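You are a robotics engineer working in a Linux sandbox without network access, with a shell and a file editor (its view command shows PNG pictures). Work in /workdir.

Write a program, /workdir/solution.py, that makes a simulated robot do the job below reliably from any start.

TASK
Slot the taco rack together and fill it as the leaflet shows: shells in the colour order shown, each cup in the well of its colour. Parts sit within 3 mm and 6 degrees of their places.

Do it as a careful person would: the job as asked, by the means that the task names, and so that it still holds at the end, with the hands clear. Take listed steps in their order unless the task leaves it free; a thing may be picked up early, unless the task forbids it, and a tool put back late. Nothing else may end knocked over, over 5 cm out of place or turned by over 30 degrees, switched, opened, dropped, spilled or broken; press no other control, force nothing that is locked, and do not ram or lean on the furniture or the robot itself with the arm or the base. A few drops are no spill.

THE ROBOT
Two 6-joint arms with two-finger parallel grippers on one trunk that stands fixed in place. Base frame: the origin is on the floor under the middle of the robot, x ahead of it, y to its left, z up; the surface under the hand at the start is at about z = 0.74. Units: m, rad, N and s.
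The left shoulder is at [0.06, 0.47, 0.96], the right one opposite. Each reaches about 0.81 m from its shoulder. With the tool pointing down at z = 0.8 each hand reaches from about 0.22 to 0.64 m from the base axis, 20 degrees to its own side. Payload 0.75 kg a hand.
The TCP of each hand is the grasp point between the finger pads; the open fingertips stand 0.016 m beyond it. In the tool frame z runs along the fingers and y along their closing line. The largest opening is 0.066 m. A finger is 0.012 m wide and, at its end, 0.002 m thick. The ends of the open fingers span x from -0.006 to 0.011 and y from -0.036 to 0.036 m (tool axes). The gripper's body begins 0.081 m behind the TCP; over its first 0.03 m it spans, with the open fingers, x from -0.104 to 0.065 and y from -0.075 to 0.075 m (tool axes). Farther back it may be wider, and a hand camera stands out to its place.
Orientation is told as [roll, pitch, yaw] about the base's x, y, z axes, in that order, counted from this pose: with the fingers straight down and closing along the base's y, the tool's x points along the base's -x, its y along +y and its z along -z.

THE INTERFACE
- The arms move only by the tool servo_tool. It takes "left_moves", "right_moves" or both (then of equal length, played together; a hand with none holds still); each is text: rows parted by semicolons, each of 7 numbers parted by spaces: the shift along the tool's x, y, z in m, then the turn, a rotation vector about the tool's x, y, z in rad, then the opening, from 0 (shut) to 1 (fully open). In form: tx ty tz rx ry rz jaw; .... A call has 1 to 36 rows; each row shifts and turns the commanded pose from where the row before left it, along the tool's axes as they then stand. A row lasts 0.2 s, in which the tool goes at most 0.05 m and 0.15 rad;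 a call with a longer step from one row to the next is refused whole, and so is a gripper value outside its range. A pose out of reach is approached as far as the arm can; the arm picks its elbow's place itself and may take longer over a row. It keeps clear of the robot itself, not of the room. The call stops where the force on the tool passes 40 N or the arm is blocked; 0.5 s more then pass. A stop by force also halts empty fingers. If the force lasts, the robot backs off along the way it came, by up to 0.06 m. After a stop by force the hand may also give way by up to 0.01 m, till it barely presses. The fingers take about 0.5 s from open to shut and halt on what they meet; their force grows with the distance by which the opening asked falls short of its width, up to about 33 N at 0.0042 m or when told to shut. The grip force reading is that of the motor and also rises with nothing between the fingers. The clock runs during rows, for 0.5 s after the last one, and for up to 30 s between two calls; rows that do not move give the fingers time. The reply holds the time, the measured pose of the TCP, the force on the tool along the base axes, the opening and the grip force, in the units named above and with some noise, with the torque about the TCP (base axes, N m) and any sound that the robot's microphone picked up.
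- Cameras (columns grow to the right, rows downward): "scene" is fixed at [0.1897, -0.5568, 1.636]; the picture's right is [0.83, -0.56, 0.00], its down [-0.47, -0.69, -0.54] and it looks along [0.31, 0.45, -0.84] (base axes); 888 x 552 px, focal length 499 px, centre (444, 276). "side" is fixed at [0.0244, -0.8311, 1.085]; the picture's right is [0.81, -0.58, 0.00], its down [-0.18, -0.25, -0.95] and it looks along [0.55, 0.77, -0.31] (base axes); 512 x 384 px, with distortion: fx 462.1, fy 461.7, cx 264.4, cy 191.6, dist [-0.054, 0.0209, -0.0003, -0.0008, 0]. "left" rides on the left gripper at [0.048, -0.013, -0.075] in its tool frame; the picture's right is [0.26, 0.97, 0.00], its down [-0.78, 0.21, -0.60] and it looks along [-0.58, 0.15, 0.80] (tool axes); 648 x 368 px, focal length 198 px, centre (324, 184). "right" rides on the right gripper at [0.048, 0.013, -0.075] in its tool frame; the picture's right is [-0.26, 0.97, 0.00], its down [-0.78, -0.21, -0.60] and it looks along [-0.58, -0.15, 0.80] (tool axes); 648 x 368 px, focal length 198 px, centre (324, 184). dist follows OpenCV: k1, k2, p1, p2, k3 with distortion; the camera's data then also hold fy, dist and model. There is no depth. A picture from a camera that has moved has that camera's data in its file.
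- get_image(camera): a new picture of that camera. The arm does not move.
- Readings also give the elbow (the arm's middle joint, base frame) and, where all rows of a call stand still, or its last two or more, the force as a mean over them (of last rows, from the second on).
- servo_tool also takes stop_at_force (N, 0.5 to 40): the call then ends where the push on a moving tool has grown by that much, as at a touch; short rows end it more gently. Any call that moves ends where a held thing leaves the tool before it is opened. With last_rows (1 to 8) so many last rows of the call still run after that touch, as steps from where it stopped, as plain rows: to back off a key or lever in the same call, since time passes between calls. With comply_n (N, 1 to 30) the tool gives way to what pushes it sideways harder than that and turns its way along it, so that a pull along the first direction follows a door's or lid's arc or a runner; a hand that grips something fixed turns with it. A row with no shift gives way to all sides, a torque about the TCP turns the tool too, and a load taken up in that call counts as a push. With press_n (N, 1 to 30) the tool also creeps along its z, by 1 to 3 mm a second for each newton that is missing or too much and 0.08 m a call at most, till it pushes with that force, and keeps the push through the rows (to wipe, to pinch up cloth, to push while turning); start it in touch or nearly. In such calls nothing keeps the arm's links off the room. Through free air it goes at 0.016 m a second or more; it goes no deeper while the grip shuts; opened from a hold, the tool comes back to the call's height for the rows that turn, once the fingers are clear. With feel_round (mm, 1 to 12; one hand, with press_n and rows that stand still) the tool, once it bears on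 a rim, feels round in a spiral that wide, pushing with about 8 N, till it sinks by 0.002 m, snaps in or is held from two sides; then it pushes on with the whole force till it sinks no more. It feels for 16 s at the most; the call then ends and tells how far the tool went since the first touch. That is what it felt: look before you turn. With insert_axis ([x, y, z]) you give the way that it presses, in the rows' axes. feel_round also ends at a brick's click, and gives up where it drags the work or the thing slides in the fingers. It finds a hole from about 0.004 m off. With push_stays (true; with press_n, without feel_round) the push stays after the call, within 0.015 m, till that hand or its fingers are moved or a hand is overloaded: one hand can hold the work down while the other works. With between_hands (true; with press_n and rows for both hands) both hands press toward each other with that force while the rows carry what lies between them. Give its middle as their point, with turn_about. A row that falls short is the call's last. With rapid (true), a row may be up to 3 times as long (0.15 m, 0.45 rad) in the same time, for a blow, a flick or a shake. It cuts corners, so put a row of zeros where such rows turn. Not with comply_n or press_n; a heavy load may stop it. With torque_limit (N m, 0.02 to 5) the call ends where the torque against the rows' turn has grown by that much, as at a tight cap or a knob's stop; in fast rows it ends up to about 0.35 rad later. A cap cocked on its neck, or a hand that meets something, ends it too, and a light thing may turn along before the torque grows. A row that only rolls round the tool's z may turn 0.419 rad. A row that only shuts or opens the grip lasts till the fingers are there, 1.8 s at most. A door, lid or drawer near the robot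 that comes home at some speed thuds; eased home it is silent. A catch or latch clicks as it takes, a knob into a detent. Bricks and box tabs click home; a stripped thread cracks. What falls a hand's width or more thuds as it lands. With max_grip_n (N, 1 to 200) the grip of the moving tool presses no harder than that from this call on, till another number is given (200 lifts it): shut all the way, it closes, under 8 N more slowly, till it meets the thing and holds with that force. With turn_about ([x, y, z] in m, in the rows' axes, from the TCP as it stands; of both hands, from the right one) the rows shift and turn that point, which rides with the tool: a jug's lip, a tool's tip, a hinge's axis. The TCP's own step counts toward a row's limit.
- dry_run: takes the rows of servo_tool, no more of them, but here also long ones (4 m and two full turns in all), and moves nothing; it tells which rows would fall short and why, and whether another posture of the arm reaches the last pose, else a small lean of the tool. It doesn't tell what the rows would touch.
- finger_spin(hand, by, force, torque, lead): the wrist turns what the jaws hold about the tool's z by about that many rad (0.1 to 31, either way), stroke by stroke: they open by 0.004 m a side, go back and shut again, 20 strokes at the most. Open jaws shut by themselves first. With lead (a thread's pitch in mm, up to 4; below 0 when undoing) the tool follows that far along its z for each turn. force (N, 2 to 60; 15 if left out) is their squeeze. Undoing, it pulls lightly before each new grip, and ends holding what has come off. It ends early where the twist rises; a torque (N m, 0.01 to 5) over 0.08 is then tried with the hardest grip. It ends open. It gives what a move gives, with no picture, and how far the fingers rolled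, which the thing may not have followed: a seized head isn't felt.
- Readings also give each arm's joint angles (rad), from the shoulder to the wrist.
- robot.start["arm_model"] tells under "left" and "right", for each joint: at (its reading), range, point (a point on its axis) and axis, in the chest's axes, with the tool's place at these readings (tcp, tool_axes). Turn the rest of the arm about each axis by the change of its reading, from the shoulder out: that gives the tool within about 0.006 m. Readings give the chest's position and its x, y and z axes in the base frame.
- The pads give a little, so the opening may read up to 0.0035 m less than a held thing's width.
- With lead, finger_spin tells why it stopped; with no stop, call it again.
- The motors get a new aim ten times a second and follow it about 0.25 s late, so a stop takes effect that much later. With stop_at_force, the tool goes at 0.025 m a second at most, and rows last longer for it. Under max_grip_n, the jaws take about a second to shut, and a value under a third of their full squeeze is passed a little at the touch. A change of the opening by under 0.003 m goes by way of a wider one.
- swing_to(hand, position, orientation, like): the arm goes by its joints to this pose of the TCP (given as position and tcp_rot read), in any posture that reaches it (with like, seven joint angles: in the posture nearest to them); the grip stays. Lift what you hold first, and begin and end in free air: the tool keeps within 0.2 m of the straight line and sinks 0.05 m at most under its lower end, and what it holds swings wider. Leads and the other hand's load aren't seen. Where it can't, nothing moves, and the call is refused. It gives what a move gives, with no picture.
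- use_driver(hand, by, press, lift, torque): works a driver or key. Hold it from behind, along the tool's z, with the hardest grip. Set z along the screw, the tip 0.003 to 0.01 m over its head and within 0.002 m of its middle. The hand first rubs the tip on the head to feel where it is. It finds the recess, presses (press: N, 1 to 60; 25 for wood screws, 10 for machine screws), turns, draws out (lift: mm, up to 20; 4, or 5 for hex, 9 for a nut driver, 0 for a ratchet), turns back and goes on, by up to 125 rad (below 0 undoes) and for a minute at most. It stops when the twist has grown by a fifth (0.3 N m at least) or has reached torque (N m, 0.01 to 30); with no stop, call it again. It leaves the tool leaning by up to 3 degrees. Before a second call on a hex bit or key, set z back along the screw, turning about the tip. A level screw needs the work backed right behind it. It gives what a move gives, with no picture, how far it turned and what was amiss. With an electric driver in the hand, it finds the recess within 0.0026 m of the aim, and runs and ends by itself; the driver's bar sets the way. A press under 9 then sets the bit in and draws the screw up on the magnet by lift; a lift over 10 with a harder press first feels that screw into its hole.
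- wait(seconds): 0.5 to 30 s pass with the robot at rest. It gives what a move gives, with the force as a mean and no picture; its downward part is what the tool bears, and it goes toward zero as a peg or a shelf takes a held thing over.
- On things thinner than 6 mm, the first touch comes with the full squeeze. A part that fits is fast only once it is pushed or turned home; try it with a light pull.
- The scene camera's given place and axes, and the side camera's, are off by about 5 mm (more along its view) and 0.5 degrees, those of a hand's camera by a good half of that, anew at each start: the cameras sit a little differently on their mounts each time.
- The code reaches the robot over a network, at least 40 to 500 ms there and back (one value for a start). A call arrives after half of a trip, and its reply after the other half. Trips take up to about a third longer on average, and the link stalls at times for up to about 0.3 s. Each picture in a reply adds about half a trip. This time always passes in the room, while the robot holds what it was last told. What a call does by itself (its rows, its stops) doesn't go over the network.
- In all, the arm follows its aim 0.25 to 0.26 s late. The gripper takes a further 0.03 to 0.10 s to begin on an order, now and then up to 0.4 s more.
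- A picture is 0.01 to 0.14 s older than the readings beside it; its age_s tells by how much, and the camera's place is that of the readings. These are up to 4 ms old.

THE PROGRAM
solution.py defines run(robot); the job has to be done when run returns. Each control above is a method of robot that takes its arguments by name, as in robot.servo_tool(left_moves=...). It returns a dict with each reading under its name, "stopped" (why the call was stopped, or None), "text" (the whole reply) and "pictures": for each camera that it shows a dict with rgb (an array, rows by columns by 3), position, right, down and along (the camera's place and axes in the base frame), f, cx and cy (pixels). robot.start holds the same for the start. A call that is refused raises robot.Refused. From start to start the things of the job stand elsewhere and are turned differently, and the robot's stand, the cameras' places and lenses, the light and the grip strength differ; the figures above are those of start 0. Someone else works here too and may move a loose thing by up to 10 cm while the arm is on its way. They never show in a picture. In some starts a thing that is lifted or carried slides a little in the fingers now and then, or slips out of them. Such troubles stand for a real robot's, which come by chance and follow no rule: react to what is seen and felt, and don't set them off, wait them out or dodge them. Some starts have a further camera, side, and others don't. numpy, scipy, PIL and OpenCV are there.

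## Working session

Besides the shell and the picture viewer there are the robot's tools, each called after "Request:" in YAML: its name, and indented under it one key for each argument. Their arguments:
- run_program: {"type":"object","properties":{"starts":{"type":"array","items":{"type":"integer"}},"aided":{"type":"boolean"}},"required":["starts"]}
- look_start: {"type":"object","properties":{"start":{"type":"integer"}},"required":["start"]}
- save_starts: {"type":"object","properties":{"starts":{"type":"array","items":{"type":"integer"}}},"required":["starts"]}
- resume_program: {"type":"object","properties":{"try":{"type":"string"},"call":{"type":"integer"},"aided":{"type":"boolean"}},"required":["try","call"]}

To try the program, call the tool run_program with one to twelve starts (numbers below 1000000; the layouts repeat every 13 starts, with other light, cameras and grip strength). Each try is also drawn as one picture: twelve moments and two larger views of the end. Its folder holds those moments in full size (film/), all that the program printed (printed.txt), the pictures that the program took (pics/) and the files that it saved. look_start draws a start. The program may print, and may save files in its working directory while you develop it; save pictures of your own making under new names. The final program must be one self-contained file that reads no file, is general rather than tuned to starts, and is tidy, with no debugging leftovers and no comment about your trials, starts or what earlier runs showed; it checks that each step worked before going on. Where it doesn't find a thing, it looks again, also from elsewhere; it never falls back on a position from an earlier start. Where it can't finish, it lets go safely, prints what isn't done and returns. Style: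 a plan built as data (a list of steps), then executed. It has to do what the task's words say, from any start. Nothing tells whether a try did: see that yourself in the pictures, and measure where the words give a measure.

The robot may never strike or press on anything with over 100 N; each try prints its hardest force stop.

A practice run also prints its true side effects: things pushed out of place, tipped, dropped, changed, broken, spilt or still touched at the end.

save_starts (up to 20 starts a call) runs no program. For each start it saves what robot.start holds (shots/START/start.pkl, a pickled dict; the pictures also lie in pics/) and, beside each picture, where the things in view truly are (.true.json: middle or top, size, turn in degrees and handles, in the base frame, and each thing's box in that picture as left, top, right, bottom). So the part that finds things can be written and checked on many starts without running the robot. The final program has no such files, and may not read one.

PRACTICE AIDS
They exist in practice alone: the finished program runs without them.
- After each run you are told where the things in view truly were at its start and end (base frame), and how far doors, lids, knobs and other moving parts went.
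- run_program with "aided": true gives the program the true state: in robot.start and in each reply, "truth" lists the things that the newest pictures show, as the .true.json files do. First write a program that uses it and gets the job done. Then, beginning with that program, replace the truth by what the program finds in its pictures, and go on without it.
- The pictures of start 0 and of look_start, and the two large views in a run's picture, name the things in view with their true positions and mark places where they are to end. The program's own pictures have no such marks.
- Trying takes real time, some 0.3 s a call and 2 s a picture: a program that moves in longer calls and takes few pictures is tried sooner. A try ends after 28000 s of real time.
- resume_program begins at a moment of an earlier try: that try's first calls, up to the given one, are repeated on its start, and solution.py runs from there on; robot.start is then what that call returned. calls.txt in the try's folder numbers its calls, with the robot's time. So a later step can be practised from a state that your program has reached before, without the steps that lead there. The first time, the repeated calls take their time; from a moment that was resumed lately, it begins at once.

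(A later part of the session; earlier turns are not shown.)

```bash
cd /workdir/dev && wc -l src/*.py && cat build.sh && cat src/f_things.py src/g_plan.py
```

```text
   113 src/a_geo.py
   121 src/b_shape.py
   100 src/c_kit.py
   337 src/d_vision.py
   290 src/e_arm.py
   185 src/f_things.py
   212 src/g_plan.py
   290 src/h_bench.py
   392 src/i_job.py
  2040 total
#!/bin/bash
cd /workdir/dev
if [ "$1" = final ]; then cat src/*.py > ../solution.py; else cat src/*.py hook.py "$@" > ../solution.py; fi
python -m py_compile ../solution.py && wc -l ../solution.py; rm -rf ../__pycache__


# ---------------------------------------------------------------- the things, and how each is held and set in

TIP = np.array([3, 0, 14.5]) * MM
STANDING = frame(Z * TABLE)
CRADLE = 0.0322
HALF_TURNS = flat(0, 0, 0, np.array([0, np.pi]))

# tool: where the hand goes to take the thing; held: where it is once the thing has settled between the pads
Grips = namedtuple('Grips', 'tool held cost')
# way: poses of a part in its seat's frame; gate: the height that it must have sunk below at their end
Stage = namedtuple('Stage', 'way gate')


@dataclass(eq=False)
class Kind:
    name: str
    shape: Shape
    key: tuple  # a colour, and a point that shows it
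    twins: np.ndarray  # the turns that leave it looking the same
    grips: Grips = None
    jaws: float = OPEN  # the opening to take it with
    release: float = OPEN  # the opening to let it go with
    widths: tuple = (0, 0)  # between which the opening reads while it is held
    hover: np.ndarray = None  # where it is lined up, in its seat's frame
    stages: tuple = ()
    stands: bool = False  # whether it may be put down on the table
    cradle: float = 0.0  # the opening at which it hangs between the fingers, if it must not be squeezed
    play: tuple = (2, 0.6, 2, 1.2, 3, 0.8)  # how far it may be off in the fingers, in mm and degrees on its own axes
    leeway: float = 4 * MM  # how far off it may seem once it has sunk into a seat, most of which leave it no play

    def __post_init__(self):
        self.points = spread_over(self.shape, max(0.015, self.shape.radius / 8))
        self.sole = self.shape.corners[self.shape.corners[:, 2] < 0.1 * MM]
        self.middle = (self.shape.corners.min(0) + self.shape.corners.max(0)) / 2

    def height(self, pose):
        """How high its sole is at a pose: at the highest, or in the middle if it hangs free to level itself."""
        return pose[2, 3] if self.cradle else carry(pose, self.sole)[:, 2].max()


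@dataclass(eq=False)
class Seat:
    name: str
    kind: Kind
    place: np.ndarray  # in the board's frame


class Thing:
    """A thing whose place is told in the frame of its bearer: another thing, an arm, or (None) the room."""

    def __init__(self, kind, place=frame((9, 0, TABLE)), bearer=None):
        self.kind, self.place, self.bearer, self.lost = kind, place, bearer, bearer is None

    @property
    def pose(self):
        return self.place if self.bearer is None else self.bearer.pose @ self.place

    @property
    def body(self):
        return self.kind.shape, self.pose

    @property
    def root(self):
        return self.bearer.root if isinstance(self.bearer, Thing) else self

    def put(self, pose, bearer):
        self.place, self.bearer = pose if bearer is None else inverse(bearer.pose) @ pose, bearer


def level(pose):
    return flat(*pose[:2, 3], TABLE, yaw_of(pose))


def pinch(point, tilt, heading=0.0):
    """The tool's pose with its fingertips at a point, closing across the heading."""
    return pointing(point, heading, tilt) @ frame(-TIP)


def squared(place):
    """A held thing's place in the tool frame, put midway between the pads and parallel to them."""
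    across = place[:3, 1]
    return frame(place[:3, 3] * (1, 0, 1), turn(np.cross(across, Y * np.sign(across[1]))) @ place[:3, :3])


def collect(choices):
    return Grips(*map(np.array, zip(*choices)))


def plate_grips():
    return collect((pinch((0, 0, 0.026), tilt * DEG),) * 2 + (((tilt - 10) / 30) ** 2,) for tilt in range(-20, 41, 10))


def cup_grips():
    return collect((pointing((0, 0, 0.033), 0, tilt * DEG),) * 2 + (((tilt - 10) / 25) ** 2,) for tilt in range(0, 41, 10))


def shell_grips():
    """A shell is brittle. The fingers close loosely round it, and as they rise its flared rims lodge between them."""
    choices = []
    for tilt in (0, 12, 24, 35, 45, 52):
        rims = np.array([-8.8 if tilt else 2.5, 0, -2]) * MM
        held = pointing((0, 0, 0.061), 0, tilt * DEG) @ frame(-rims)
        choices.append((raised(held, -15 * MM), held, (tilt / 18) ** 2))
    return collect(choices)


def shell_tugs():
    """Tugs with one open finger at a shell's end: the tool before and after, and where the shell comes to stand."""
    for end, wall, skew, tilt in itertools.product(HALF_TURNS, (1, -1), (0, 20, 40), (20, 33, 45)):
        heading = wall * skew * DEG
        tool = flat(-0.068, wall * 0.010, 0.008, heading) @ pinch((0.012, wall * (0.009 - OPEN / 2), 0), tilt * DEG)
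        stroke = frame(about(Z, heading / 3) @ Y * -wall * 0.055)
        swung = flat(0.05, 0, 0, wall * 22 * DEG) @ frame(X * -0.05)
        yield end @ tool, end @ stroke @ tool, end @ swung @ end


def board_pinches():
    """(tool, opening, cost) of the pinches on the web between the wells and on the walls round them."""
    walls = [(0.1285, 0, 0, 0.050, 0.5)]
    for side in (1, -1):
        walls += [(0.1613, 0.035 * side, np.pi / 2, 0.040, 1), (0.1285, 0.066 * side, 0, 0.038, 1)]
    for (x, y, heading, jaws, cost), flip, tilt in itertools.product(walls, (0, np.pi), np.array([-15, 0, 15, 33]) * DEG):
        point = carry(flat(x, y, 9 * MM + 5 * MM * abs(np.sin(tilt)), heading + flip), X * 3 * MM * np.tan(tilt))
        yield pinch(point, tilt, heading=heading + flip), jaws, cost + (tilt / 0.5) ** 2


def over(height, across=0.0, lean=0.0):
    """A pose near a seat, in mm and degrees."""
    return frame((0, across * MM, height * MM), about(X, -lean * DEG))


def shell_kind(tone):
    return Kind(f'{tone} shell', make_shell(tone), (tone, (0, 0, 0.03)), HALF_TURNS, shell_grips(), 0.045, 0.038,
                (CRADLE - 1.6 * MM, CRADLE + 1.4 * MM), over(38), (Stage([over(9)], 0.016), Stage([over(-4)], 0.004)),
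                stands=True, cradle=CRADLE, play=(3, 0.8, 4, 2, 4, 1.5), leeway=2.5 * MM)


def cup_kind(tone, glaze):
    return Kind(f'{tone} cup', make_cup(glaze), (tone, (0, 0, 0.035)), flat(0, 0, 0, np.arange(24) * 15 * DEG), cup_grips(),
                OPEN, 0.064, (0.044, 0.060), over(16), (Stage([over(-4)], 0.0045),), stands=True)


BOARD_KIND = Kind('board', BOARD, ('red', (*WELLS['red'], 0.015)), SAME[None])
HOLDER_KIND = Kind('holder', HOLDER, ('orange', (0, -0.0175, 0.04)), SAME[None])
LEAFLET_KIND = Kind('leaflet', LEAFLET, ('paper', (0.066, 0, 0.13)), SAME[None])
TURNTABLE_KIND = Kind('turntable', TURNTABLE, ('wood', (0, 0.088, 0.014)), SAME[None])
# A foot comes down leaning, with one edge in its slot, and is pushed to the slot's far side before it is set upright.
FOOT_KIND = Kind('cross foot', FOOT, ('orange', (0, 0, 0.02)), HALF_TURNS, plate_grips(), 0.022, 0.018, (0.002, 0.008),
                 over(14, -1.8, 4), (Stage([over(4, -1.8, 4), over(3, 3.2, 4), over(0, 1.5), over(-5)], 0.0038),))
RAIL_KIND = Kind('notched rail', RAIL, ('teal', (0, 0, 0.01)), HALF_TURNS, plate_grips(), 0.022, 0.018, (0.002, 0.008),
                 over(42), (Stage([over(23)], 0.030), Stage([over(5)], 0.011), Stage([over(-4)], 0.004)))
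YELLOW_SHELL, PURPLE_SHELL = shell_kind('yellow'), shell_kind('purple')
RED_CUP, GREEN_CUP = cup_kind('red', 'salsa'), cup_kind('green', 'green')
BOARD_PINCHES = list(board_pinches())
SHELL_TUGS = list(shell_tugs())

HOLDER_STOCK = [(FOOT_KIND, -0.0525), (FOOT_KIND, -0.0175), (RAIL_KIND, 0.0175), (RAIL_KIND, 0.0525)]
LOOSE_STOCK = [YELLOW_SHELL, YELLOW_SHELL, PURPLE_SHELL, PURPLE_SHELL, RED_CUP, GREEN_CUP]

# The leaflet's steps, as places in the board's frame. Bays count from the end without wells.
SEATS = [
    Seat('the outer cross foot', FOOT_KIND, flat(SLOTS[0], 0, 0.011, np.pi / 2)),
    Seat('the inner cross foot', FOOT_KIND, flat(SLOTS[1], 0, 0.011, np.pi / 2)),
    Seat('the first rail', RAIL_KIND, flat(-0.036, -0.0304, 0.018, 0)),
    Seat('the second rail', RAIL_KIND, flat(-0.036, 0.0304, 0.018, 0)),
    Seat('a yellow shell in bay 1', YELLOW_SHELL, flat(-0.111, 0, 0.032, np.pi / 2)),
    Seat('a yellow shell in bay 3', YELLOW_SHELL, flat(-0.011, 0, 0.032, np.pi / 2)),
    Seat('a purple shell in bay 2', PURPLE_SHELL, flat(-0.061, 0, 0.032, np.pi / 2)),
    Seat('a purple shell in bay 4', PURPLE_SHELL, flat(0.039, 0, 0.032, np.pi / 2)),
    Seat('the red cup', RED_CUP, flat(*WELLS['red'], 0.009, 0)),
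    Seat('the green cup', GREEN_CUP, flat(*WELLS['green'], 0.009, 0)),
]


def seat_for(thing):
    return next(seat for seat in SEATS if seat.kind is thing.kind)


def misplacement(kind, place, seat_place):
    """How far a part's middle is from its seat's, and by what angle it is turned from it."""
    off = inverse(seat_place) @ place
    angle = lean_of(off) if len(kind.twins) > 2 else min(norm(turn_of((off @ twin)[:3, :3])) for twin in kind.twins)
    return norm(carry(off, kind.middle) - kind.middle), angle


# ---------------------------------------------------------------- planning

PALM_FLOOR = (Shape(prism(oblong(2, 3), TABLE, TABLE + 0.02)), SAME)
PARKING_COST = 5.0
REGRIP_COST = 3.0
HAUL_STEPS = 14
SIGHT_ANGLE = 12 * DEG

Choice = namedtuple('Choice', 'cost side grip tool')
Haul = namedtuple('Haul', 'cost way side pinch steps in_the_way')


def crowding(room, least, ample):
    return np.where(room < least, np.inf, 4 * excess(ample, room, ample - least))


def nearness(tools, jaws, bodies):
    """The cost of how near the hand comes to the bodies at tool poses."""
    return (crowding(clearance(carry(tools, finger_points(jaws)), bodies), 0, 6 * MM)
            + crowding(clearance(carry(tools, PALM_POINTS), [*bodies, PALM_FLOOR]), 6 * MM, 22 * MM))


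def awkwardness(side, tools, jaws=OPEN, bodies=()):
    """The cost of working at tool poses: the arm's strain there and just above, and the hand's nearness to the bodies."""
    costs = strain(side, tools)
    able = np.isfinite(costs)
    costs[able] += strain(side, raised(tools[able], 0.05)) / 3
    if bodies:
        costs[able] += nearness(tools[able], jaws, bodies)
    return costs


def taking(side, kind, poses, bodies=()):
    """The cost of taking a thing at poses, for each twin and grip."""
    tools = poses[..., None, None, :, :] @ (kind.twins[:, None] @ kind.grips.tool)
    return awkwardness(side, tools, kind.jaws, bodies) + kind.grips.cost


def leaving(side, kind, poses, bodies=(), neighbours=()):
    """The least cost of leaving a thing at poses, for each grip; neighbours are bodies in the thing's own frame."""
    grips = kind.twins[:, None] @ kind.grips.held
    costs = awkwardness(side, poses[..., None, None, :, :] @ grips, kind.release, bodies)
    if neighbours:
        costs += nearness(STANDING @ grips, kind.release, [(shape, STANDING @ place) for shape, place in neighbours])
    return costs.min(-2)


def best_carry(kind, start, end, bodies):
    """The arm and the grip that best take a thing from one pose to another."""
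    choices = []
    for side in SHOULDERS:
        costs = taking(side, kind, start, bodies) + leaving(side, kind, end, bodies)
        twin, grip = np.unravel_index(costs.argmin(), costs.shape)
        choices.append(Choice(costs.min(), side, grip, kind.twins[twin] @ kind.grips.tool[grip]))
    return min(choices, key=lambda choice: choice.cost)


def best_stopover(kind, start, end, poses, bodies):
    """(cost, pose) of the best of the poses to put a thing down at on its way; it may change hands there."""
    first, second = np.full((2, len(poses)), np.inf)
    for side in SHOULDERS:
        first = np.minimum(first, (taking(side, kind, start, bodies).min(0) + leaving(side, kind, poses)).min(-1))
        second = np.minimum(second, (taking(side, kind, poses).min(-2) + leaving(side, kind, end, bodies)).min(-1))
    ways = 5 * np.linalg.norm(poses[:, :3, 3] - start[:3, 3], axis=1)
    best = np.inf, None
    for index in np.argsort(first + second + ways)[:60]:
        if first[index] + second[index] + ways[index] >= best[0]:
            break
        cost = (best_carry(kind, start, poses[index], bodies).cost + ways[index]
                + max(second[index], min(taking(side, kind, poses[index], bodies).min() for side in SHOULDERS)))
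        best = min(best, (cost, poses[index]), key=lambda option: option[0])
    return best


def remoteness(kind, pose):
    """How far the nearer arm must stretch to take a thing with the fingers tilted most."""
    tools = pose @ kind.twins @ kind.grips.tool[-1]
    return min(np.linalg.norm(wrist_of(side, tools), axis=-1).min() for side in SHOULDERS)


def best_tug(thing, bodies):
    """(cost, side, tug) of the tug that best swings a shell toward where it can be taken."""
    kind, pose, options = thing.kind, thing.pose, []
    for side, tug in itertools.product(SHOULDERS, SHELL_TUGS):
        tools, after = pose @ np.array([between(*tug[:2], share) for share in (0, 0.5, 1)]), pose @ tug[2]
        cost = awkwardness(side, tools, OPEN, bodies).max()
        if np.isfinite(cost):
            gain = remoteness(kind, pose) - remoteness(kind, after)
            cost += min(*(taking(arm, kind, after, bodies).min() for arm in SHOULDERS), 40 - gain / 0.003 if gain > 0.003 else np.inf)
            cost += crowding(clearance(carry(after, kind.points), bodies[len(FURNITURE):]), 3 * MM, 0.025)
        options.append((cost, side, tug))
    return min(options, key=lambda option: option[0])


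def building_effort(stations, seats, things):
    """The cost of filling the seats with the board at each station; the worse of two like parts counts."""
    total = np.zeros(len(stations))
    fetch = {(thing, side): taking(side, thing.kind, thing.pose).min(0) for thing in things for side in SHOULDERS}
    for seat in seats:
        able = np.isfinite(total)
        rack = [(other.kind.shape, inverse(seat.place) @ other.place) for other in SEATS[:SEATS.index(seat)]]
        setting = {side: leaving(side, seat.kind, stations[able] @ seat.place, neighbours=rack) for side in SHOULDERS}
        costs = np.max([np.min([(fetch[thing, side] + setting[side]).min(-1) for side in SHOULDERS], 0)
                        for thing in things if thing.kind is seat.kind], 0)
        if seat.kind.stands:
            least = min(fetch[thing, side].min() for thing in things if thing.kind is seat.kind for side in SHOULDERS)
            relayed = np.min([(setting[side] + seat.kind.grips.cost).min(-1) for side in SHOULDERS], 0)
            costs = np.minimum(costs, relayed + PARKING_COST + 2 + min(least, 20))
        total[able] += costs
    return total


def room_round_board(poses, points):
    """How far the points stay from the board's outline, for each pose of the board."""
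    return (abs(carry(inverse(poses), points)[..., :2]) - np.array(BOARD_SIZE[:2]) / 2).max(-1).min(-1)


def board_ways(start, stations, rng):
    """Curved ways of the board to stations, and their costs: short ones on which it trails its wells are best."""
    handle = X * WELLS['red'][0]
    first, last = carry(start, handle), carry(stations, [handle])
    bend = (first + last) / 2 + rng.normal(0, 0.06, last.shape) * (1, 1, 0)
    t = np.linspace(0, 1, HAUL_STEPS + 1)[:, None]
    points = (1 - t) ** 2 * first + 2 * t * (1 - t) * bend + t ** 2 * last
    yaws = yaw_of(start) + wrap(yaw_of(stations) - yaw_of(start))[:, None] * t.T ** rng.uniform(1, 2, (len(stations), 1))
    ways = frame(points, about(Z, yaws)) @ frame(-handle)
    skids = (inverse(ways[:, :-1]) @ ways[:, 1:])[..., 1, 3] - 0.06 * np.diff(yaws)
    return ways, 12 * np.linalg.norm(np.diff(points, axis=1), axis=2).sum(1) + 20 * abs(skids).sum(1)


def first_pull(way, bodies):
    """(cost, side, pinch, steps) of the first pull, of the fewest easy ones that take the board along a way."""
    options = list(itertools.product(SHOULDERS, BOARD_PINCHES))
    costs = np.array([awkwardness(side, way @ tool, jaws, bodies) + cost for side, (tool, jaws, cost) in options])
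    rest, first = np.zeros(len(way)), None
    for start in range(len(way) - 2, -1, -1):
        pulls = np.maximum.accumulate(costs[:, start:], axis=1)[:, 1:] / 2 + REGRIP_COST + rest[start + 1:]
        rest[start], first = pulls.min(), np.unravel_index(pulls.argmin(), pulls.shape)
    return (rest[0], *options[first[0]], first[1] + 1)


def plan_haul(board, seats, parts, fixed, hauls):
    """The best way to slide the board to where the arms can fill it; None if it is best left where it is."""
    rng = np.random.default_rng(hauls)
    loose = [thing for thing in parts if thing.bearer is None and thing.kind.stands]
    barriers = [carry(thing.pose, thing.kind.points) for thing in fixed + parts if thing not in loose and thing.root is not board]
    barriers = [points[points[:, 2] < TABLE + 0.06] for points in barriers]
    barriers.append(at_height(grid((TABLE_FRONT, TABLE_FRONT + MM), (-0.5, 0.5), 0.01), TABLE))
    start = level(board.pose)
    spots = np.vstack([grid((0.26, 0.49), (-0.18, 0.19), 0.025), start[:2, 3] + grid((-0.03, 0.04), (-0.03, 0.04), 0.03)])
    stations = flat(*spots.T[..., None], TABLE, yaw_of(start) + np.arange(-170, 171, 10) * DEG).reshape(-1, 4, 4)
    for points in barriers:
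        stations = stations[room_round_board(stations, points) > 0.02]
    efforts = building_effort(stations, seats, parts)
    chosen = np.tile(np.argsort(efforts + 2 * abs(wrap(yaw_of(stations) - yaw_of(start))))[:250], 10)
    ways, costs = board_ways(start, stations[chosen], rng)
    costs += efforts[chosen]
    for points in barriers:
        rooms = room_round_board(ways, points)
        costs += crowding(rooms - np.minimum(rooms[:, :1] - 0.025, 0), 0.015, 0.025).max(1)
    swept = np.zeros((len(loose), len(ways)), bool)
    for row, thing in zip(swept, loose):
        rooms = room_round_board(ways, carry(thing.pose, thing.kind.points))
        row[:] = rooms.min(1) < np.minimum(rooms[:, 0] - 3 * MM, 0.02)
    costs += PARKING_COST * swept.sum(0)
    best, to_beat = None, building_effort(start[None], seats, parts)[0] - 1 - 1.5 * hauls
    for index in np.argsort(costs)[:120]:
        if costs[index] + REGRIP_COST >= to_beat:
            break
        in_the_way = list(itertools.compress(loose, swept[:, index]))
        bodies = FURNITURE + [thing.body for thing in fixed + parts if thing not in in_the_way and thing.root is not board]
        cost, *pull = first_pull(ways[index], bodies)
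        if costs[index] + cost < to_beat:
            to_beat = costs[index] + cost
            best = Haul(to_beat, ways[index], *pull, in_the_way)
    return best


def viewpoints(arm, target, distances=(0.2, 0.24, 0.29), twists=(0,)):
    """Tool poses from which the hand's camera sees a point just over the fingertips."""
    away = target - SHOULDERS[arm.side]
    sight = about(Y, -SIGHT_ANGLE) @ Z
    return np.array([pointing(target, np.arctan2(away[1], away[0]) + swing * DEG, (90 - elevation) * DEG - SIGHT_ANGLE)
                     @ frame(rotation=about(Z, twist * DEG)) @ frame(-arm.mount[:3, 3] - distance * sight)
                     for swing, elevation, distance, twist
                     in itertools.product(range(-60, 61, 20), (22, 32, 45, 60), distances, twists)])


def doubt(view, shape, pose, slack, others):
    """How far (in mm, squared) a shape's ends might still be off once it is fitted to the view."""
    marks = visible_marks(view, [(shape, SAME)], pose, others, pitch=6.0)
    slopes = leverage(view, marks, pose)[marks.outline] @ slack if len(marks.point) else np.zeros((0, slack.shape[1]))
    scaled = slack * np.repeat([1, shape.radius], 3)[:, None] / MM
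    return np.trace(scaled @ np.linalg.inv(slopes.T @ slopes + np.eye(slack.shape[1])) @ scaled.T)


def hand_points(width):
    return np.vstack([finger_points(width), PALM_POINTS])


def clear_way(side, start, end, points, bodies, routes, margin=0.022):
    """The lowest way between two tool poses that keeps the points, which ride with the tool, clear; or None."""
    for height, router in itertools.product(np.arange(min(start[2, 3], end[2, 3]), TABLE + 0.36, 0.02), routes):
        ends = [within_reach(side, raised(pose, height - pose[2, 3])) if height > pose[2, 3] else pose for pose in (start, end)]
        middle = router(side, *ends)
        way = line(start, ends[0], 0.03) + middle + line(ends[1], end, 0.025)
        if (np.isfinite(strain(side, np.array(way), spare=1)).all() and smooth(side, way)
                and clearance(carry(np.array([ends[0]] + middle), points), bodies).min() > margin):
            return way
    return None
```

```bash
cd /workdir/dev && cat src/i_job.py
```

```text
# ---------------------------------------------------------------- the job

SPOTS = grid((0.24, 0.5), (-0.42, 0.43), 0.025)
WIGGLE = np.array([(0, 1.5), (0, -1.5), (1.5, 0), (-1.5, 0), (0, 0)]) * MM
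LOOSE = np.array([1.5 * MM, 1.5 * MM, 1.5 * MM, 2 * DEG, 1.5 * DEG, 1 * DEG])
SEATED = np.array([2 * MM, 1 * MM, 0, 2 * DEG, 0, 1 * DEG])
MOST_ASKEW = 5.3 * DEG
TUG_COST = 25.0
ELBOW_ROOM = Shape(prism(circle(0.2, count=8), 0, 0.1))


class Job(Bench):
    def __init__(self, robot):
        super().__init__(robot)
        self.filled = {}
        self.hauls = 0

    def open_seats(self):
        return [seat for seat in SEATS if seat.name not in self.filled]

    def spare_parts(self):
        return [thing for thing in self.parts if thing not in self.filled.values()]

    def left_in(self, seat):
        """The parts that were let go in a seat but are not known to sit well."""
        return [thing for thing in self.spare_parts()
                if thing.kind is seat.kind and thing.bearer is self.board and norm(gap(thing.place, seat.place)[:2]) < 0.03]

    # ------------------------------------------------------------ taking and leaving

    def close_in(self, arm, thing, grip, jaws, top):
        """Bring the open fingers to a grip on a thing, looking at it from above and from just over its top."""
        root, tool = thing.root, thing.pose @ grip
        arm.set_jaws(OPEN, wait=False)
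        self.travel(arm, within_reach(arm.side, raised(tool @ frame((0.02, 0, -0.04)), 0.06)), [tool])
        moved = self.sight(arm, arm.look(), root, ROUGHLY)
        if norm(moved[:2]) > 0.02 or abs(moved[5]) * (len(root.kind.twins) < 3) > 10 * DEG:
            raise Trouble(f'the {root.kind.name} has been moved')
        out = Z * (top + 0.012 - carry(grip, TIP)[2])
        arm.set_jaws(jaws, wait=False)
        for _ in range(3):
            above = frame(out) @ thing.pose @ grip
            arm.shift(above)
            picture = arm.look()
            moved = self.sight(arm, picture, root, NEARLY)
            if norm(moved[:2]) > 0.02:
                raise Trouble(f'the {root.kind.name} has been moved')
            if thing is not root:
                self.measure(thing, [picture], freedom(thing.pose, thing.pose, [2 * MM, 0.7 * MM, 0.5 * MM, DEG, 0.3 * DEG, 0.3 * DEG]))
            if norm(moved[:2]) < 5 * MM:
                break
        tool = thing.pose @ grip
        arm.settle(frame(out) @ tool, 1.2 * MM)
        arm.shift(tool, 0.008)
        if norm(gap(arm.pose, tool)[:3]) > 5 * MM:
            arm.shift(frame(out) @ tool)
            raise Trouble(f'the fingers met something on the way to the {thing.kind.name}')

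    def pick(self, thing, choice):
        arm, kind = self.arms[choice.side], thing.kind
        self.close_in(arm, thing, choice.tool, kind.jaws, 2 * kind.middle[2])
        arm.set_jaws(kind.cradle)
        if not kind.widths[0] < arm.width < kind.widths[1]:
            raise Trouble(f'the fingers missed the {kind.name}')
        thing.place, thing.bearer = inverse(kind.grips.held[choice.grip]), arm
        arm.shift(within_reach(arm.side, raised(arm.goal, 0.055 if kind.cradle else 0.04)), 0.01)
        if not self.holds(arm, thing):
            raise Trouble(f'the {kind.name} did not come up')
        return arm

    def measure_load(self, arm, thing, pictures):
        thing.place = squared(thing.place)
        pads = frame(carry(arm.pose, TIP), thing.pose[:3, :3])
        play = freedom(thing.pose, pads, thing.kind.play * np.repeat([MM, DEG], 3))
        return self.measure(thing, pictures, np.c_[play, arm.wobble(thing.pose, 0.4)])

    def holds(self, arm, thing):
        """Whether the hand has the thing: the opening tells, but what hangs loosely must also be seen."""
        support = self.measure_load(arm, thing, [arm.look()])
        return thing.kind.widths[0] < arm.width < thing.kind.widths[1] and (support > LIKELY or not thing.kind.cradle)

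    def grip_on(self, thing):
        """The tool's pose in a held thing's frame. What hangs can't be levelled by the hand, so it counts as level."""
        tool = thing.bearer.goal
        pose = tool @ thing.place
        return inverse(flat(*pose[:3, 3], yaw_of(pose)) if thing.kind.cradle else pose) @ tool

    def best_twin(self, arm, thing, pose):
        """The pose, or its twin, at which the arm best leaves what it holds."""
        poses = pose @ thing.kind.twins
        costs = awkwardness(arm.side, poses @ self.grip_on(thing), thing.kind.release, FURNITURE + self.bodies(thing))
        if np.isinf(costs.min()):
            costs = strain(arm.side, poses @ self.grip_on(thing), spare=0.5)
        if np.isinf(costs.min()):
            raise Trouble(f'the {arm.side} arm cannot leave the {thing.kind.name} there')
        return poses[costs.argmin()]

    def let_go(self, arm, thing, bearer):
        if not thing.kind.cradle:
            arm.relax()
        thing.put(thing.pose, bearer)
        for jaws, rise in ((thing.kind.release, 0.012), (thing.kind.jaws, 0.038)):
            arm.set_jaws(jaws)
            arm.shift(within_reach(arm.side, raised(arm.goal, rise)), 0.008)

    def put_down(self, arm, thing, pose):
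        tool = self.best_twin(arm, thing, pose) @ self.grip_on(thing)
        self.travel(arm, within_reach(arm.side, raised(tool, 0.025)), [tool])
        arm.shift(raised(tool, -7 * MM if thing.kind.cradle else -3 * MM), 0.006)
        self.let_go(arm, thing, None)
        thing.place = level(thing.place)

    def tug(self, thing, side, tug):
        """Swing a shell round by its end."""
        arm = self.arms[side]
        self.close_in(arm, thing, tug[0], OPEN, 2 * thing.kind.middle[2])
        arm.shift(thing.pose @ tug[1], 0.007)
        arm.shift(thing.pose @ between(*tug[:2], 0.85), 0.007)
        thing.place = level(thing.pose @ tug[2])
        arm.shift(within_reach(side, raised(arm.goal, 0.08)), 0.015)
        self.sight(arm, arm.look(), thing, ROUGHLY * 1.5)

    def free_poses(self, thing, reserved=()):
        """Poses at which a thing could stand on bare table, clear of the others and of the reserved bodies."""
        ring = np.vstack([circle(radius, count=12) for radius in (0.03, 0.06)])
        points = np.array([at_height(ring + spot, TABLE) for spot in SPOTS])
        bare = lookup(self.scene.tone('table'), self.scene.project(points)) > 0.3
        bare |= ~self.scene.shows(points.reshape(-1, 3)).reshape(bare.shape)
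        yaws = np.arange(0, 2 * np.pi / len(thing.kind.twins), 15 * DEG)
        poses = flat(*SPOTS[bare.mean(1) > 0.85].T[..., None], TABLE, yaws).reshape(-1, 4, 4)
        return poses[clearance(carry(poses, thing.kind.points), [*self.bodies(thing), *reserved]) > 0.035]

    def stop_over(self, thing, end, reserved=()):
        """(cost, spot) of the best place on the table for a thing on its way to a pose."""
        return best_stopover(thing.kind, thing.pose, end, self.free_poses(thing, reserved), FURNITURE + self.bodies(thing))

    def free_hand(self, arm):
        """Put what a hand holds down on the handiest bare spot."""
        thing = self.load(arm)
        poses = (self.free_poses(thing)[:, None] @ thing.kind.twins).reshape(-1, 4, 4)
        costs = awkwardness(arm.side, poses @ self.grip_on(thing), thing.kind.release, FURNITURE + self.bodies(thing))
        costs += 10 * np.linalg.norm(poses[:, :3, 3] - thing.pose[:3, 3], axis=1)
        if not np.isfinite(costs).any():
            raise Trouble(f'there is no room to put the {thing.kind.name} down')
        self.put_down(arm, thing, poses[costs.argmin()])

    def move_aside(self, thing, spot):
        arm = self.pick(thing, best_carry(thing.kind, thing.pose, spot, FURNITURE + self.bodies(thing)))
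        self.put_down(arm, thing, spot)

    # ------------------------------------------------------------ sliding the board

    def pull(self, haul):
        arm, (grip, jaws, _) = self.arms[haul.side], haul.pinch
        self.close_in(arm, self.board, grip, jaws, BOARD_TOP + 0.01)
        if norm(gap(self.board.pose, haul.way[0])[:2]) < 0.01:
            arm.set_jaws(0)
            if not 0.009 < arm.width < 0.032:
                raise Trouble('the fingers missed the board')
            if self.in_the_way(self.other(arm), haul.way @ grip, hand_points(jaws)):
                self.park(self.other(arm))
            for leg in np.array_split(haul.way[1:haul.steps + 1], (haul.steps + 3) // 4):
                board, hand = level(self.board.pose), arm.pose
                stops = [arm.goal] + [within_reach(arm.side, pose @ inverse(board) @ arm.goal) for pose in leg]
                arm.follow([pose for a, b in zip(stops, stops[1:]) for pose in steady_line(a, b, 0.009)])
                self.board.place = level(arm.pose @ inverse(hand) @ board)
                self.sight(arm, arm.look(), self.board, NEARLY * (1, 1, 0, 0, 0, 4))
                if np.linalg.norm(carry(self.board.pose, BOARD.corners) - carry(leg[-1], BOARD.corners), axis=1).max() > 0.04:
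                    break
            arm.relax()
            arm.set_jaws(jaws)
        arm.shift(within_reach(arm.side, raised(arm.goal, 0.08)))
        arm.set_jaws(OPEN)
        self.sight(arm, arm.look(), self.board, ROUGHLY)

    def bring_board(self):
        """Slide the board to where the arms can fill it, first moving aside what stands in its way."""
        for _ in range(8):
            self.survey()
            haul = plan_haul(self.board, self.open_seats(), self.spare_parts(), [self.holder, *self.bystanders], self.hauls)
            self.hauls += 1
            if haul is None:
                return
            for thing in haul.in_the_way:
                spot = self.stop_over(thing, haul.way[-1] @ seat_for(thing).place, [(BOARD, pose) for pose in haul.way])[1]
                if spot is None:
                    raise Trouble(f'there is no room to move the {thing.kind.name} aside')
                self.move_aside(thing, spot)
            self.pull(haul)

    # ------------------------------------------------------------ setting parts in

    def fetch(self, seat):
        """Take a part for a seat, by way of a stop on the table if that is much easier; returns the arm that has it."""
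        for _ in range(8):
            end = self.board.pose @ seat.place
            things = self.left_in(seat) or [thing for thing in self.spare_parts() if thing.kind is seat.kind]
            options = [(best_carry(seat.kind, thing.pose, end, FURNITURE + self.bodies(thing)), thing) for thing in things]
            choice, thing = min(options, key=lambda option: option[0].cost)
            if choice.cost > 2 * PARKING_COST and seat.kind.stands and self.ease(things, end, choice.cost):
                continue
            if np.isfinite(choice.cost):
                return self.pick(thing, choice)
            if not any(self.make_room(thing) for thing in things):
                self.bring_board()
        raise Trouble(f'no arm could take a {seat.kind.name} to its place')

    def ease(self, things, end, to_beat):
        """Move one of the things to where it is easier to take to a pose, if that pays; tells whether it did."""
        (cost, spot), thing = min(((self.stop_over(thing, end), thing) for thing in things), key=lambda option: option[0][0])
        if min(cost + PARKING_COST, to_beat) > TUG_COST and thing.kind.cradle:
            options = [(*best_tug(thing, FURNITURE + self.bodies(thing)), thing) for thing in things if thing.bearer is None]
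            tug_cost, side, tug, shell = min(options, key=lambda option: option[0], default=(np.inf,) * 4)
            if tug_cost + 2 * PARKING_COST < min(cost + PARKING_COST, to_beat):
                self.tug(shell, side, tug)
                return True
        if cost + PARKING_COST < to_beat:
            self.move_aside(thing, spot)
            return True
        return False

    def make_room(self, thing):
        """Move a loose thing away from one that can't be got at; tells whether there was one to move."""
        around = (ELBOW_ROOM, level(thing.pose))
        if np.isfinite(min(taking(side, thing.kind, thing.pose, FURNITURE + self.bodies(thing)).min() for side in SHOULDERS)):
            return False
        loose = [other for other in self.spare_parts() if other.bearer is None and other is not thing]
        for other in sorted(loose, key=lambda other: norm(gap(other.pose, thing.pose)[:3])):
            if clearance(carry(other.pose, other.kind.points), [around]) < 0:
                spot = self.stop_over(other, self.board.pose @ seat_for(other).place, [around])[1]
                if spot is not None:
                    self.move_aside(other, spot)
                    return True
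        return False

    def check_load(self, arm, thing, watchers):
        """Measure where the held part is; returns its pose in the board's frame."""
        if self.measure_load(arm, thing, self.pictures_of_rack([*watchers, arm])) < LIKELY and not self.holds(arm, thing):
            raise Trouble(f'the {thing.kind.name} is not in the fingers')
        return inverse(self.board.pose) @ thing.pose

    def tool_for(self, thing, place):
        return self.board.pose @ place @ self.grip_on(thing)

    def line_up(self, arm, thing, watchers, place):
        self.check_load(arm, thing, watchers)
        for _ in range(3):
            arm.settle(self.tool_for(thing, place), 0.7 * MM)
            seen = self.check_load(arm, thing, watchers)
            miss = carry(inverse(place) @ seen, thing.kind.sole) - thing.kind.sole
            if abs(miss[:, :2]).max() < 1.3 * MM and (thing.kind.cradle or np.ptp(miss[:, 2]) < 3 * MM):
                return

    def lower(self, arm, thing, watchers, place):
        """Take a part down through its stages, wiggling it where it catches; tells whether it went all the way."""
        def sunk(stage):
            return thing.kind.height(inverse(place) @ self.check_load(arm, thing, watchers)) < stage.gate

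        def go(offsets, pace):
            stops = [arm.goal] + [self.tool_for(thing, place @ offset) for offset in offsets]
            arm.follow([pose for a, b in zip(stops, stops[1:]) for pose in steady_line(a, b, pace)])

        for stage in thing.kind.stages:
            go(stage.way, 3 * MM)
            if not sunk(stage):
                sole = carry(inverse(self.board.pose @ place) @ thing.pose, thing.kind.sole)[:, 2].mean()
                go([frame((x, y, max(sole - 6 * MM, stage.way[-1][2, 3]))) for x, y in WIGGLE] + [stage.way[-1]], 1 * MM)
                if not sunk(stage):
                    return False
        return True

    def set_in(self, arm, thing, seat):
        """Set the held part in its seat, with the other hand's camera watching, and let it go there."""
        kind = thing.kind
        aim = place = inverse(self.board.pose) @ self.best_twin(arm, thing, self.board.pose @ seat.place)
        tools = [self.tool_for(thing, place @ offset) for offset in (raised(kind.hover, 0.015), SAME)]
        self.travel(arm, tools[0], tools)
        sweep = [body for tool in (tools[1], raised(tools[0], 0.03)) for body in hand_bodies(kind.release, tool)]
        watcher = self.other(arm)
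        watchers = [watcher] if self.watch(watcher, thing, self.board.pose @ place @ between(SAME, kind.hover, 0.5), sweep) else []
        for leeway in np.array([0.7, 0.8, 0.9, 1, 1]) * kind.leeway:
            self.line_up(arm, thing, watchers, aim @ kind.hover)
            if self.lower(arm, thing, watchers, aim):
                if not kind.cradle or self.sits(thing, seat, self.pictures_of_rack([*watchers, arm]), leeway):
                    self.let_go(arm, thing, self.board)
                    return watchers
                miss = carry(inverse(self.board.pose @ place) @ thing.pose, kind.middle)
                aim = aim @ frame(np.clip(-0.6 * miss, -2 * MM, 2 * MM) * (1, 1, 0))
            arm.shift(raised(arm.goal, kind.hover[2, 3] + 5 * MM), 0.008)
        raise Trouble(f'the {kind.name} would not go in')

    def sits(self, thing, seat, pictures, leeway=None):
        """Whether the pictures show a part down in its seat, and near enough to its middle."""
        kind, home = thing.kind, self.board.pose @ seat.place
        support = self.measure(thing, pictures, freedom(thing.pose, thing.pose @ frame(kind.middle), LOOSE))
        off = inverse(home) @ thing.pose
        if support < LIKELY or abs(kind.height(off)) > kind.stages[-1].gate or lean_of(off) > 2 * MOST_ASKEW:
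            return False
        thing.put(home @ flat(*off[:2, 3], 0, yaw_of(off)), thing.bearer)
        self.measure(thing, pictures, freedom(thing.pose, thing.pose, SEATED))
        distance, angle = misplacement(kind, thing.pose, home)
        return distance < (leeway or kind.leeway) and angle < MOST_ASKEW

    def close_look(self, thing):
        """Pictures of a part on the board from both hands, each placed to see it well."""
        self.withdraw()
        watchers = [arm for arm in self.arms.values() if self.watch(arm, thing, thing.pose)]
        if not watchers:
            raise Trouble(f'no camera can be brought to the {thing.kind.name}')
        watchers.sort(key=lambda arm: -norm(gap(arm.pose, thing.pose)[:3]))
        return self.pictures_of_rack(watchers)

    def install(self, seat):
        """Fill a seat, unless a second look shows that the part that was left there sits well after all."""
        self.survey()
        for thing in self.left_in(seat):
            if self.sits(thing, seat, self.close_look(thing)):
                break
        else:
            arm = next((arm for arm in self.arms.values() if self.load(arm)), None) or self.fetch(seat)
            thing = self.load(arm)
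            watchers = self.set_in(arm, thing, seat)
            if not self.sits(thing, seat, self.pictures_of_rack([*watchers, arm])):
                raise Trouble(f'the {thing.kind.name} does not sit well')
        self.filled[seat.name] = thing

    def review(self):
        """Look the shells and cups over once more, and set in again what has shifted."""
        if not self.open_seats():
            pictures = self.close_look(self.filled[SEATS[-3].name])
            for seat in SEATS:
                if seat.kind.stands and not self.sits(self.filled[seat.name], seat, pictures):
                    del self.filled[seat.name]
        for seat in self.open_seats():
            self.install(seat)

    def withdraw(self):
        for arm in self.arms.values():
            self.park(arm)

    def recover(self, afresh):
        """After trouble, get the hands into free air and put down what they hold; a plate only to start afresh."""
        for arm in self.arms.values():
            load = self.load(arm)
            if not load and arm.width < 0.058:
                arm.set_jaws(arm.width + 0.008)
            self.lift_clear(arm)
            if load and not self.holds(arm, load):
                load.put(level(load.pose), None)
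                load.lost = True
            if not arm.on_track:
                arm.swing(arm.pose)
        for arm in self.arms.values():
            if self.load(arm) and (afresh or self.load(arm).kind.stands):
                self.free_hand(arm)


Step = namedtuple('Step', 'name action arguments', defaults=[()])
TRIES = 6
PLAN = [
    Step('calibrate on the board', Job.calibrate),
    Step('bring the board within reach', Job.bring_board),
    *(Step(f'set in {seat.name}', Job.install, (seat,)) for seat in SEATS),
    Step('look the rack over', Job.review),
    Step('take the hands away', Job.withdraw),
]
GIVING_UP = Step('put everything down and take the hands away', Job.withdraw)


def carry_out(job, step, tries=range(TRIES)):
    """Do a step, trying again after trouble; tells whether it was done."""
    for attempt in tries:
        try:
            if attempt:
                job.recover(afresh=attempt >= TRIES - 2)
            step.action(job, *step.arguments)
            return True
        except (Trouble, job.robot.Refused) as trouble:
            print(f'{step.name}: {trouble}')
    return False


def run(robot):
    job = Job(robot)
    for index, step in enumerate(PLAN):
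        if not carry_out(job, step):
            carry_out(job, GIVING_UP, range(TRIES, TRIES + 3))
            print('Not done: ' + '; '.join(step.name for step in PLAN[index:]))
            return
    print('The taco rack is built and filled.')
```

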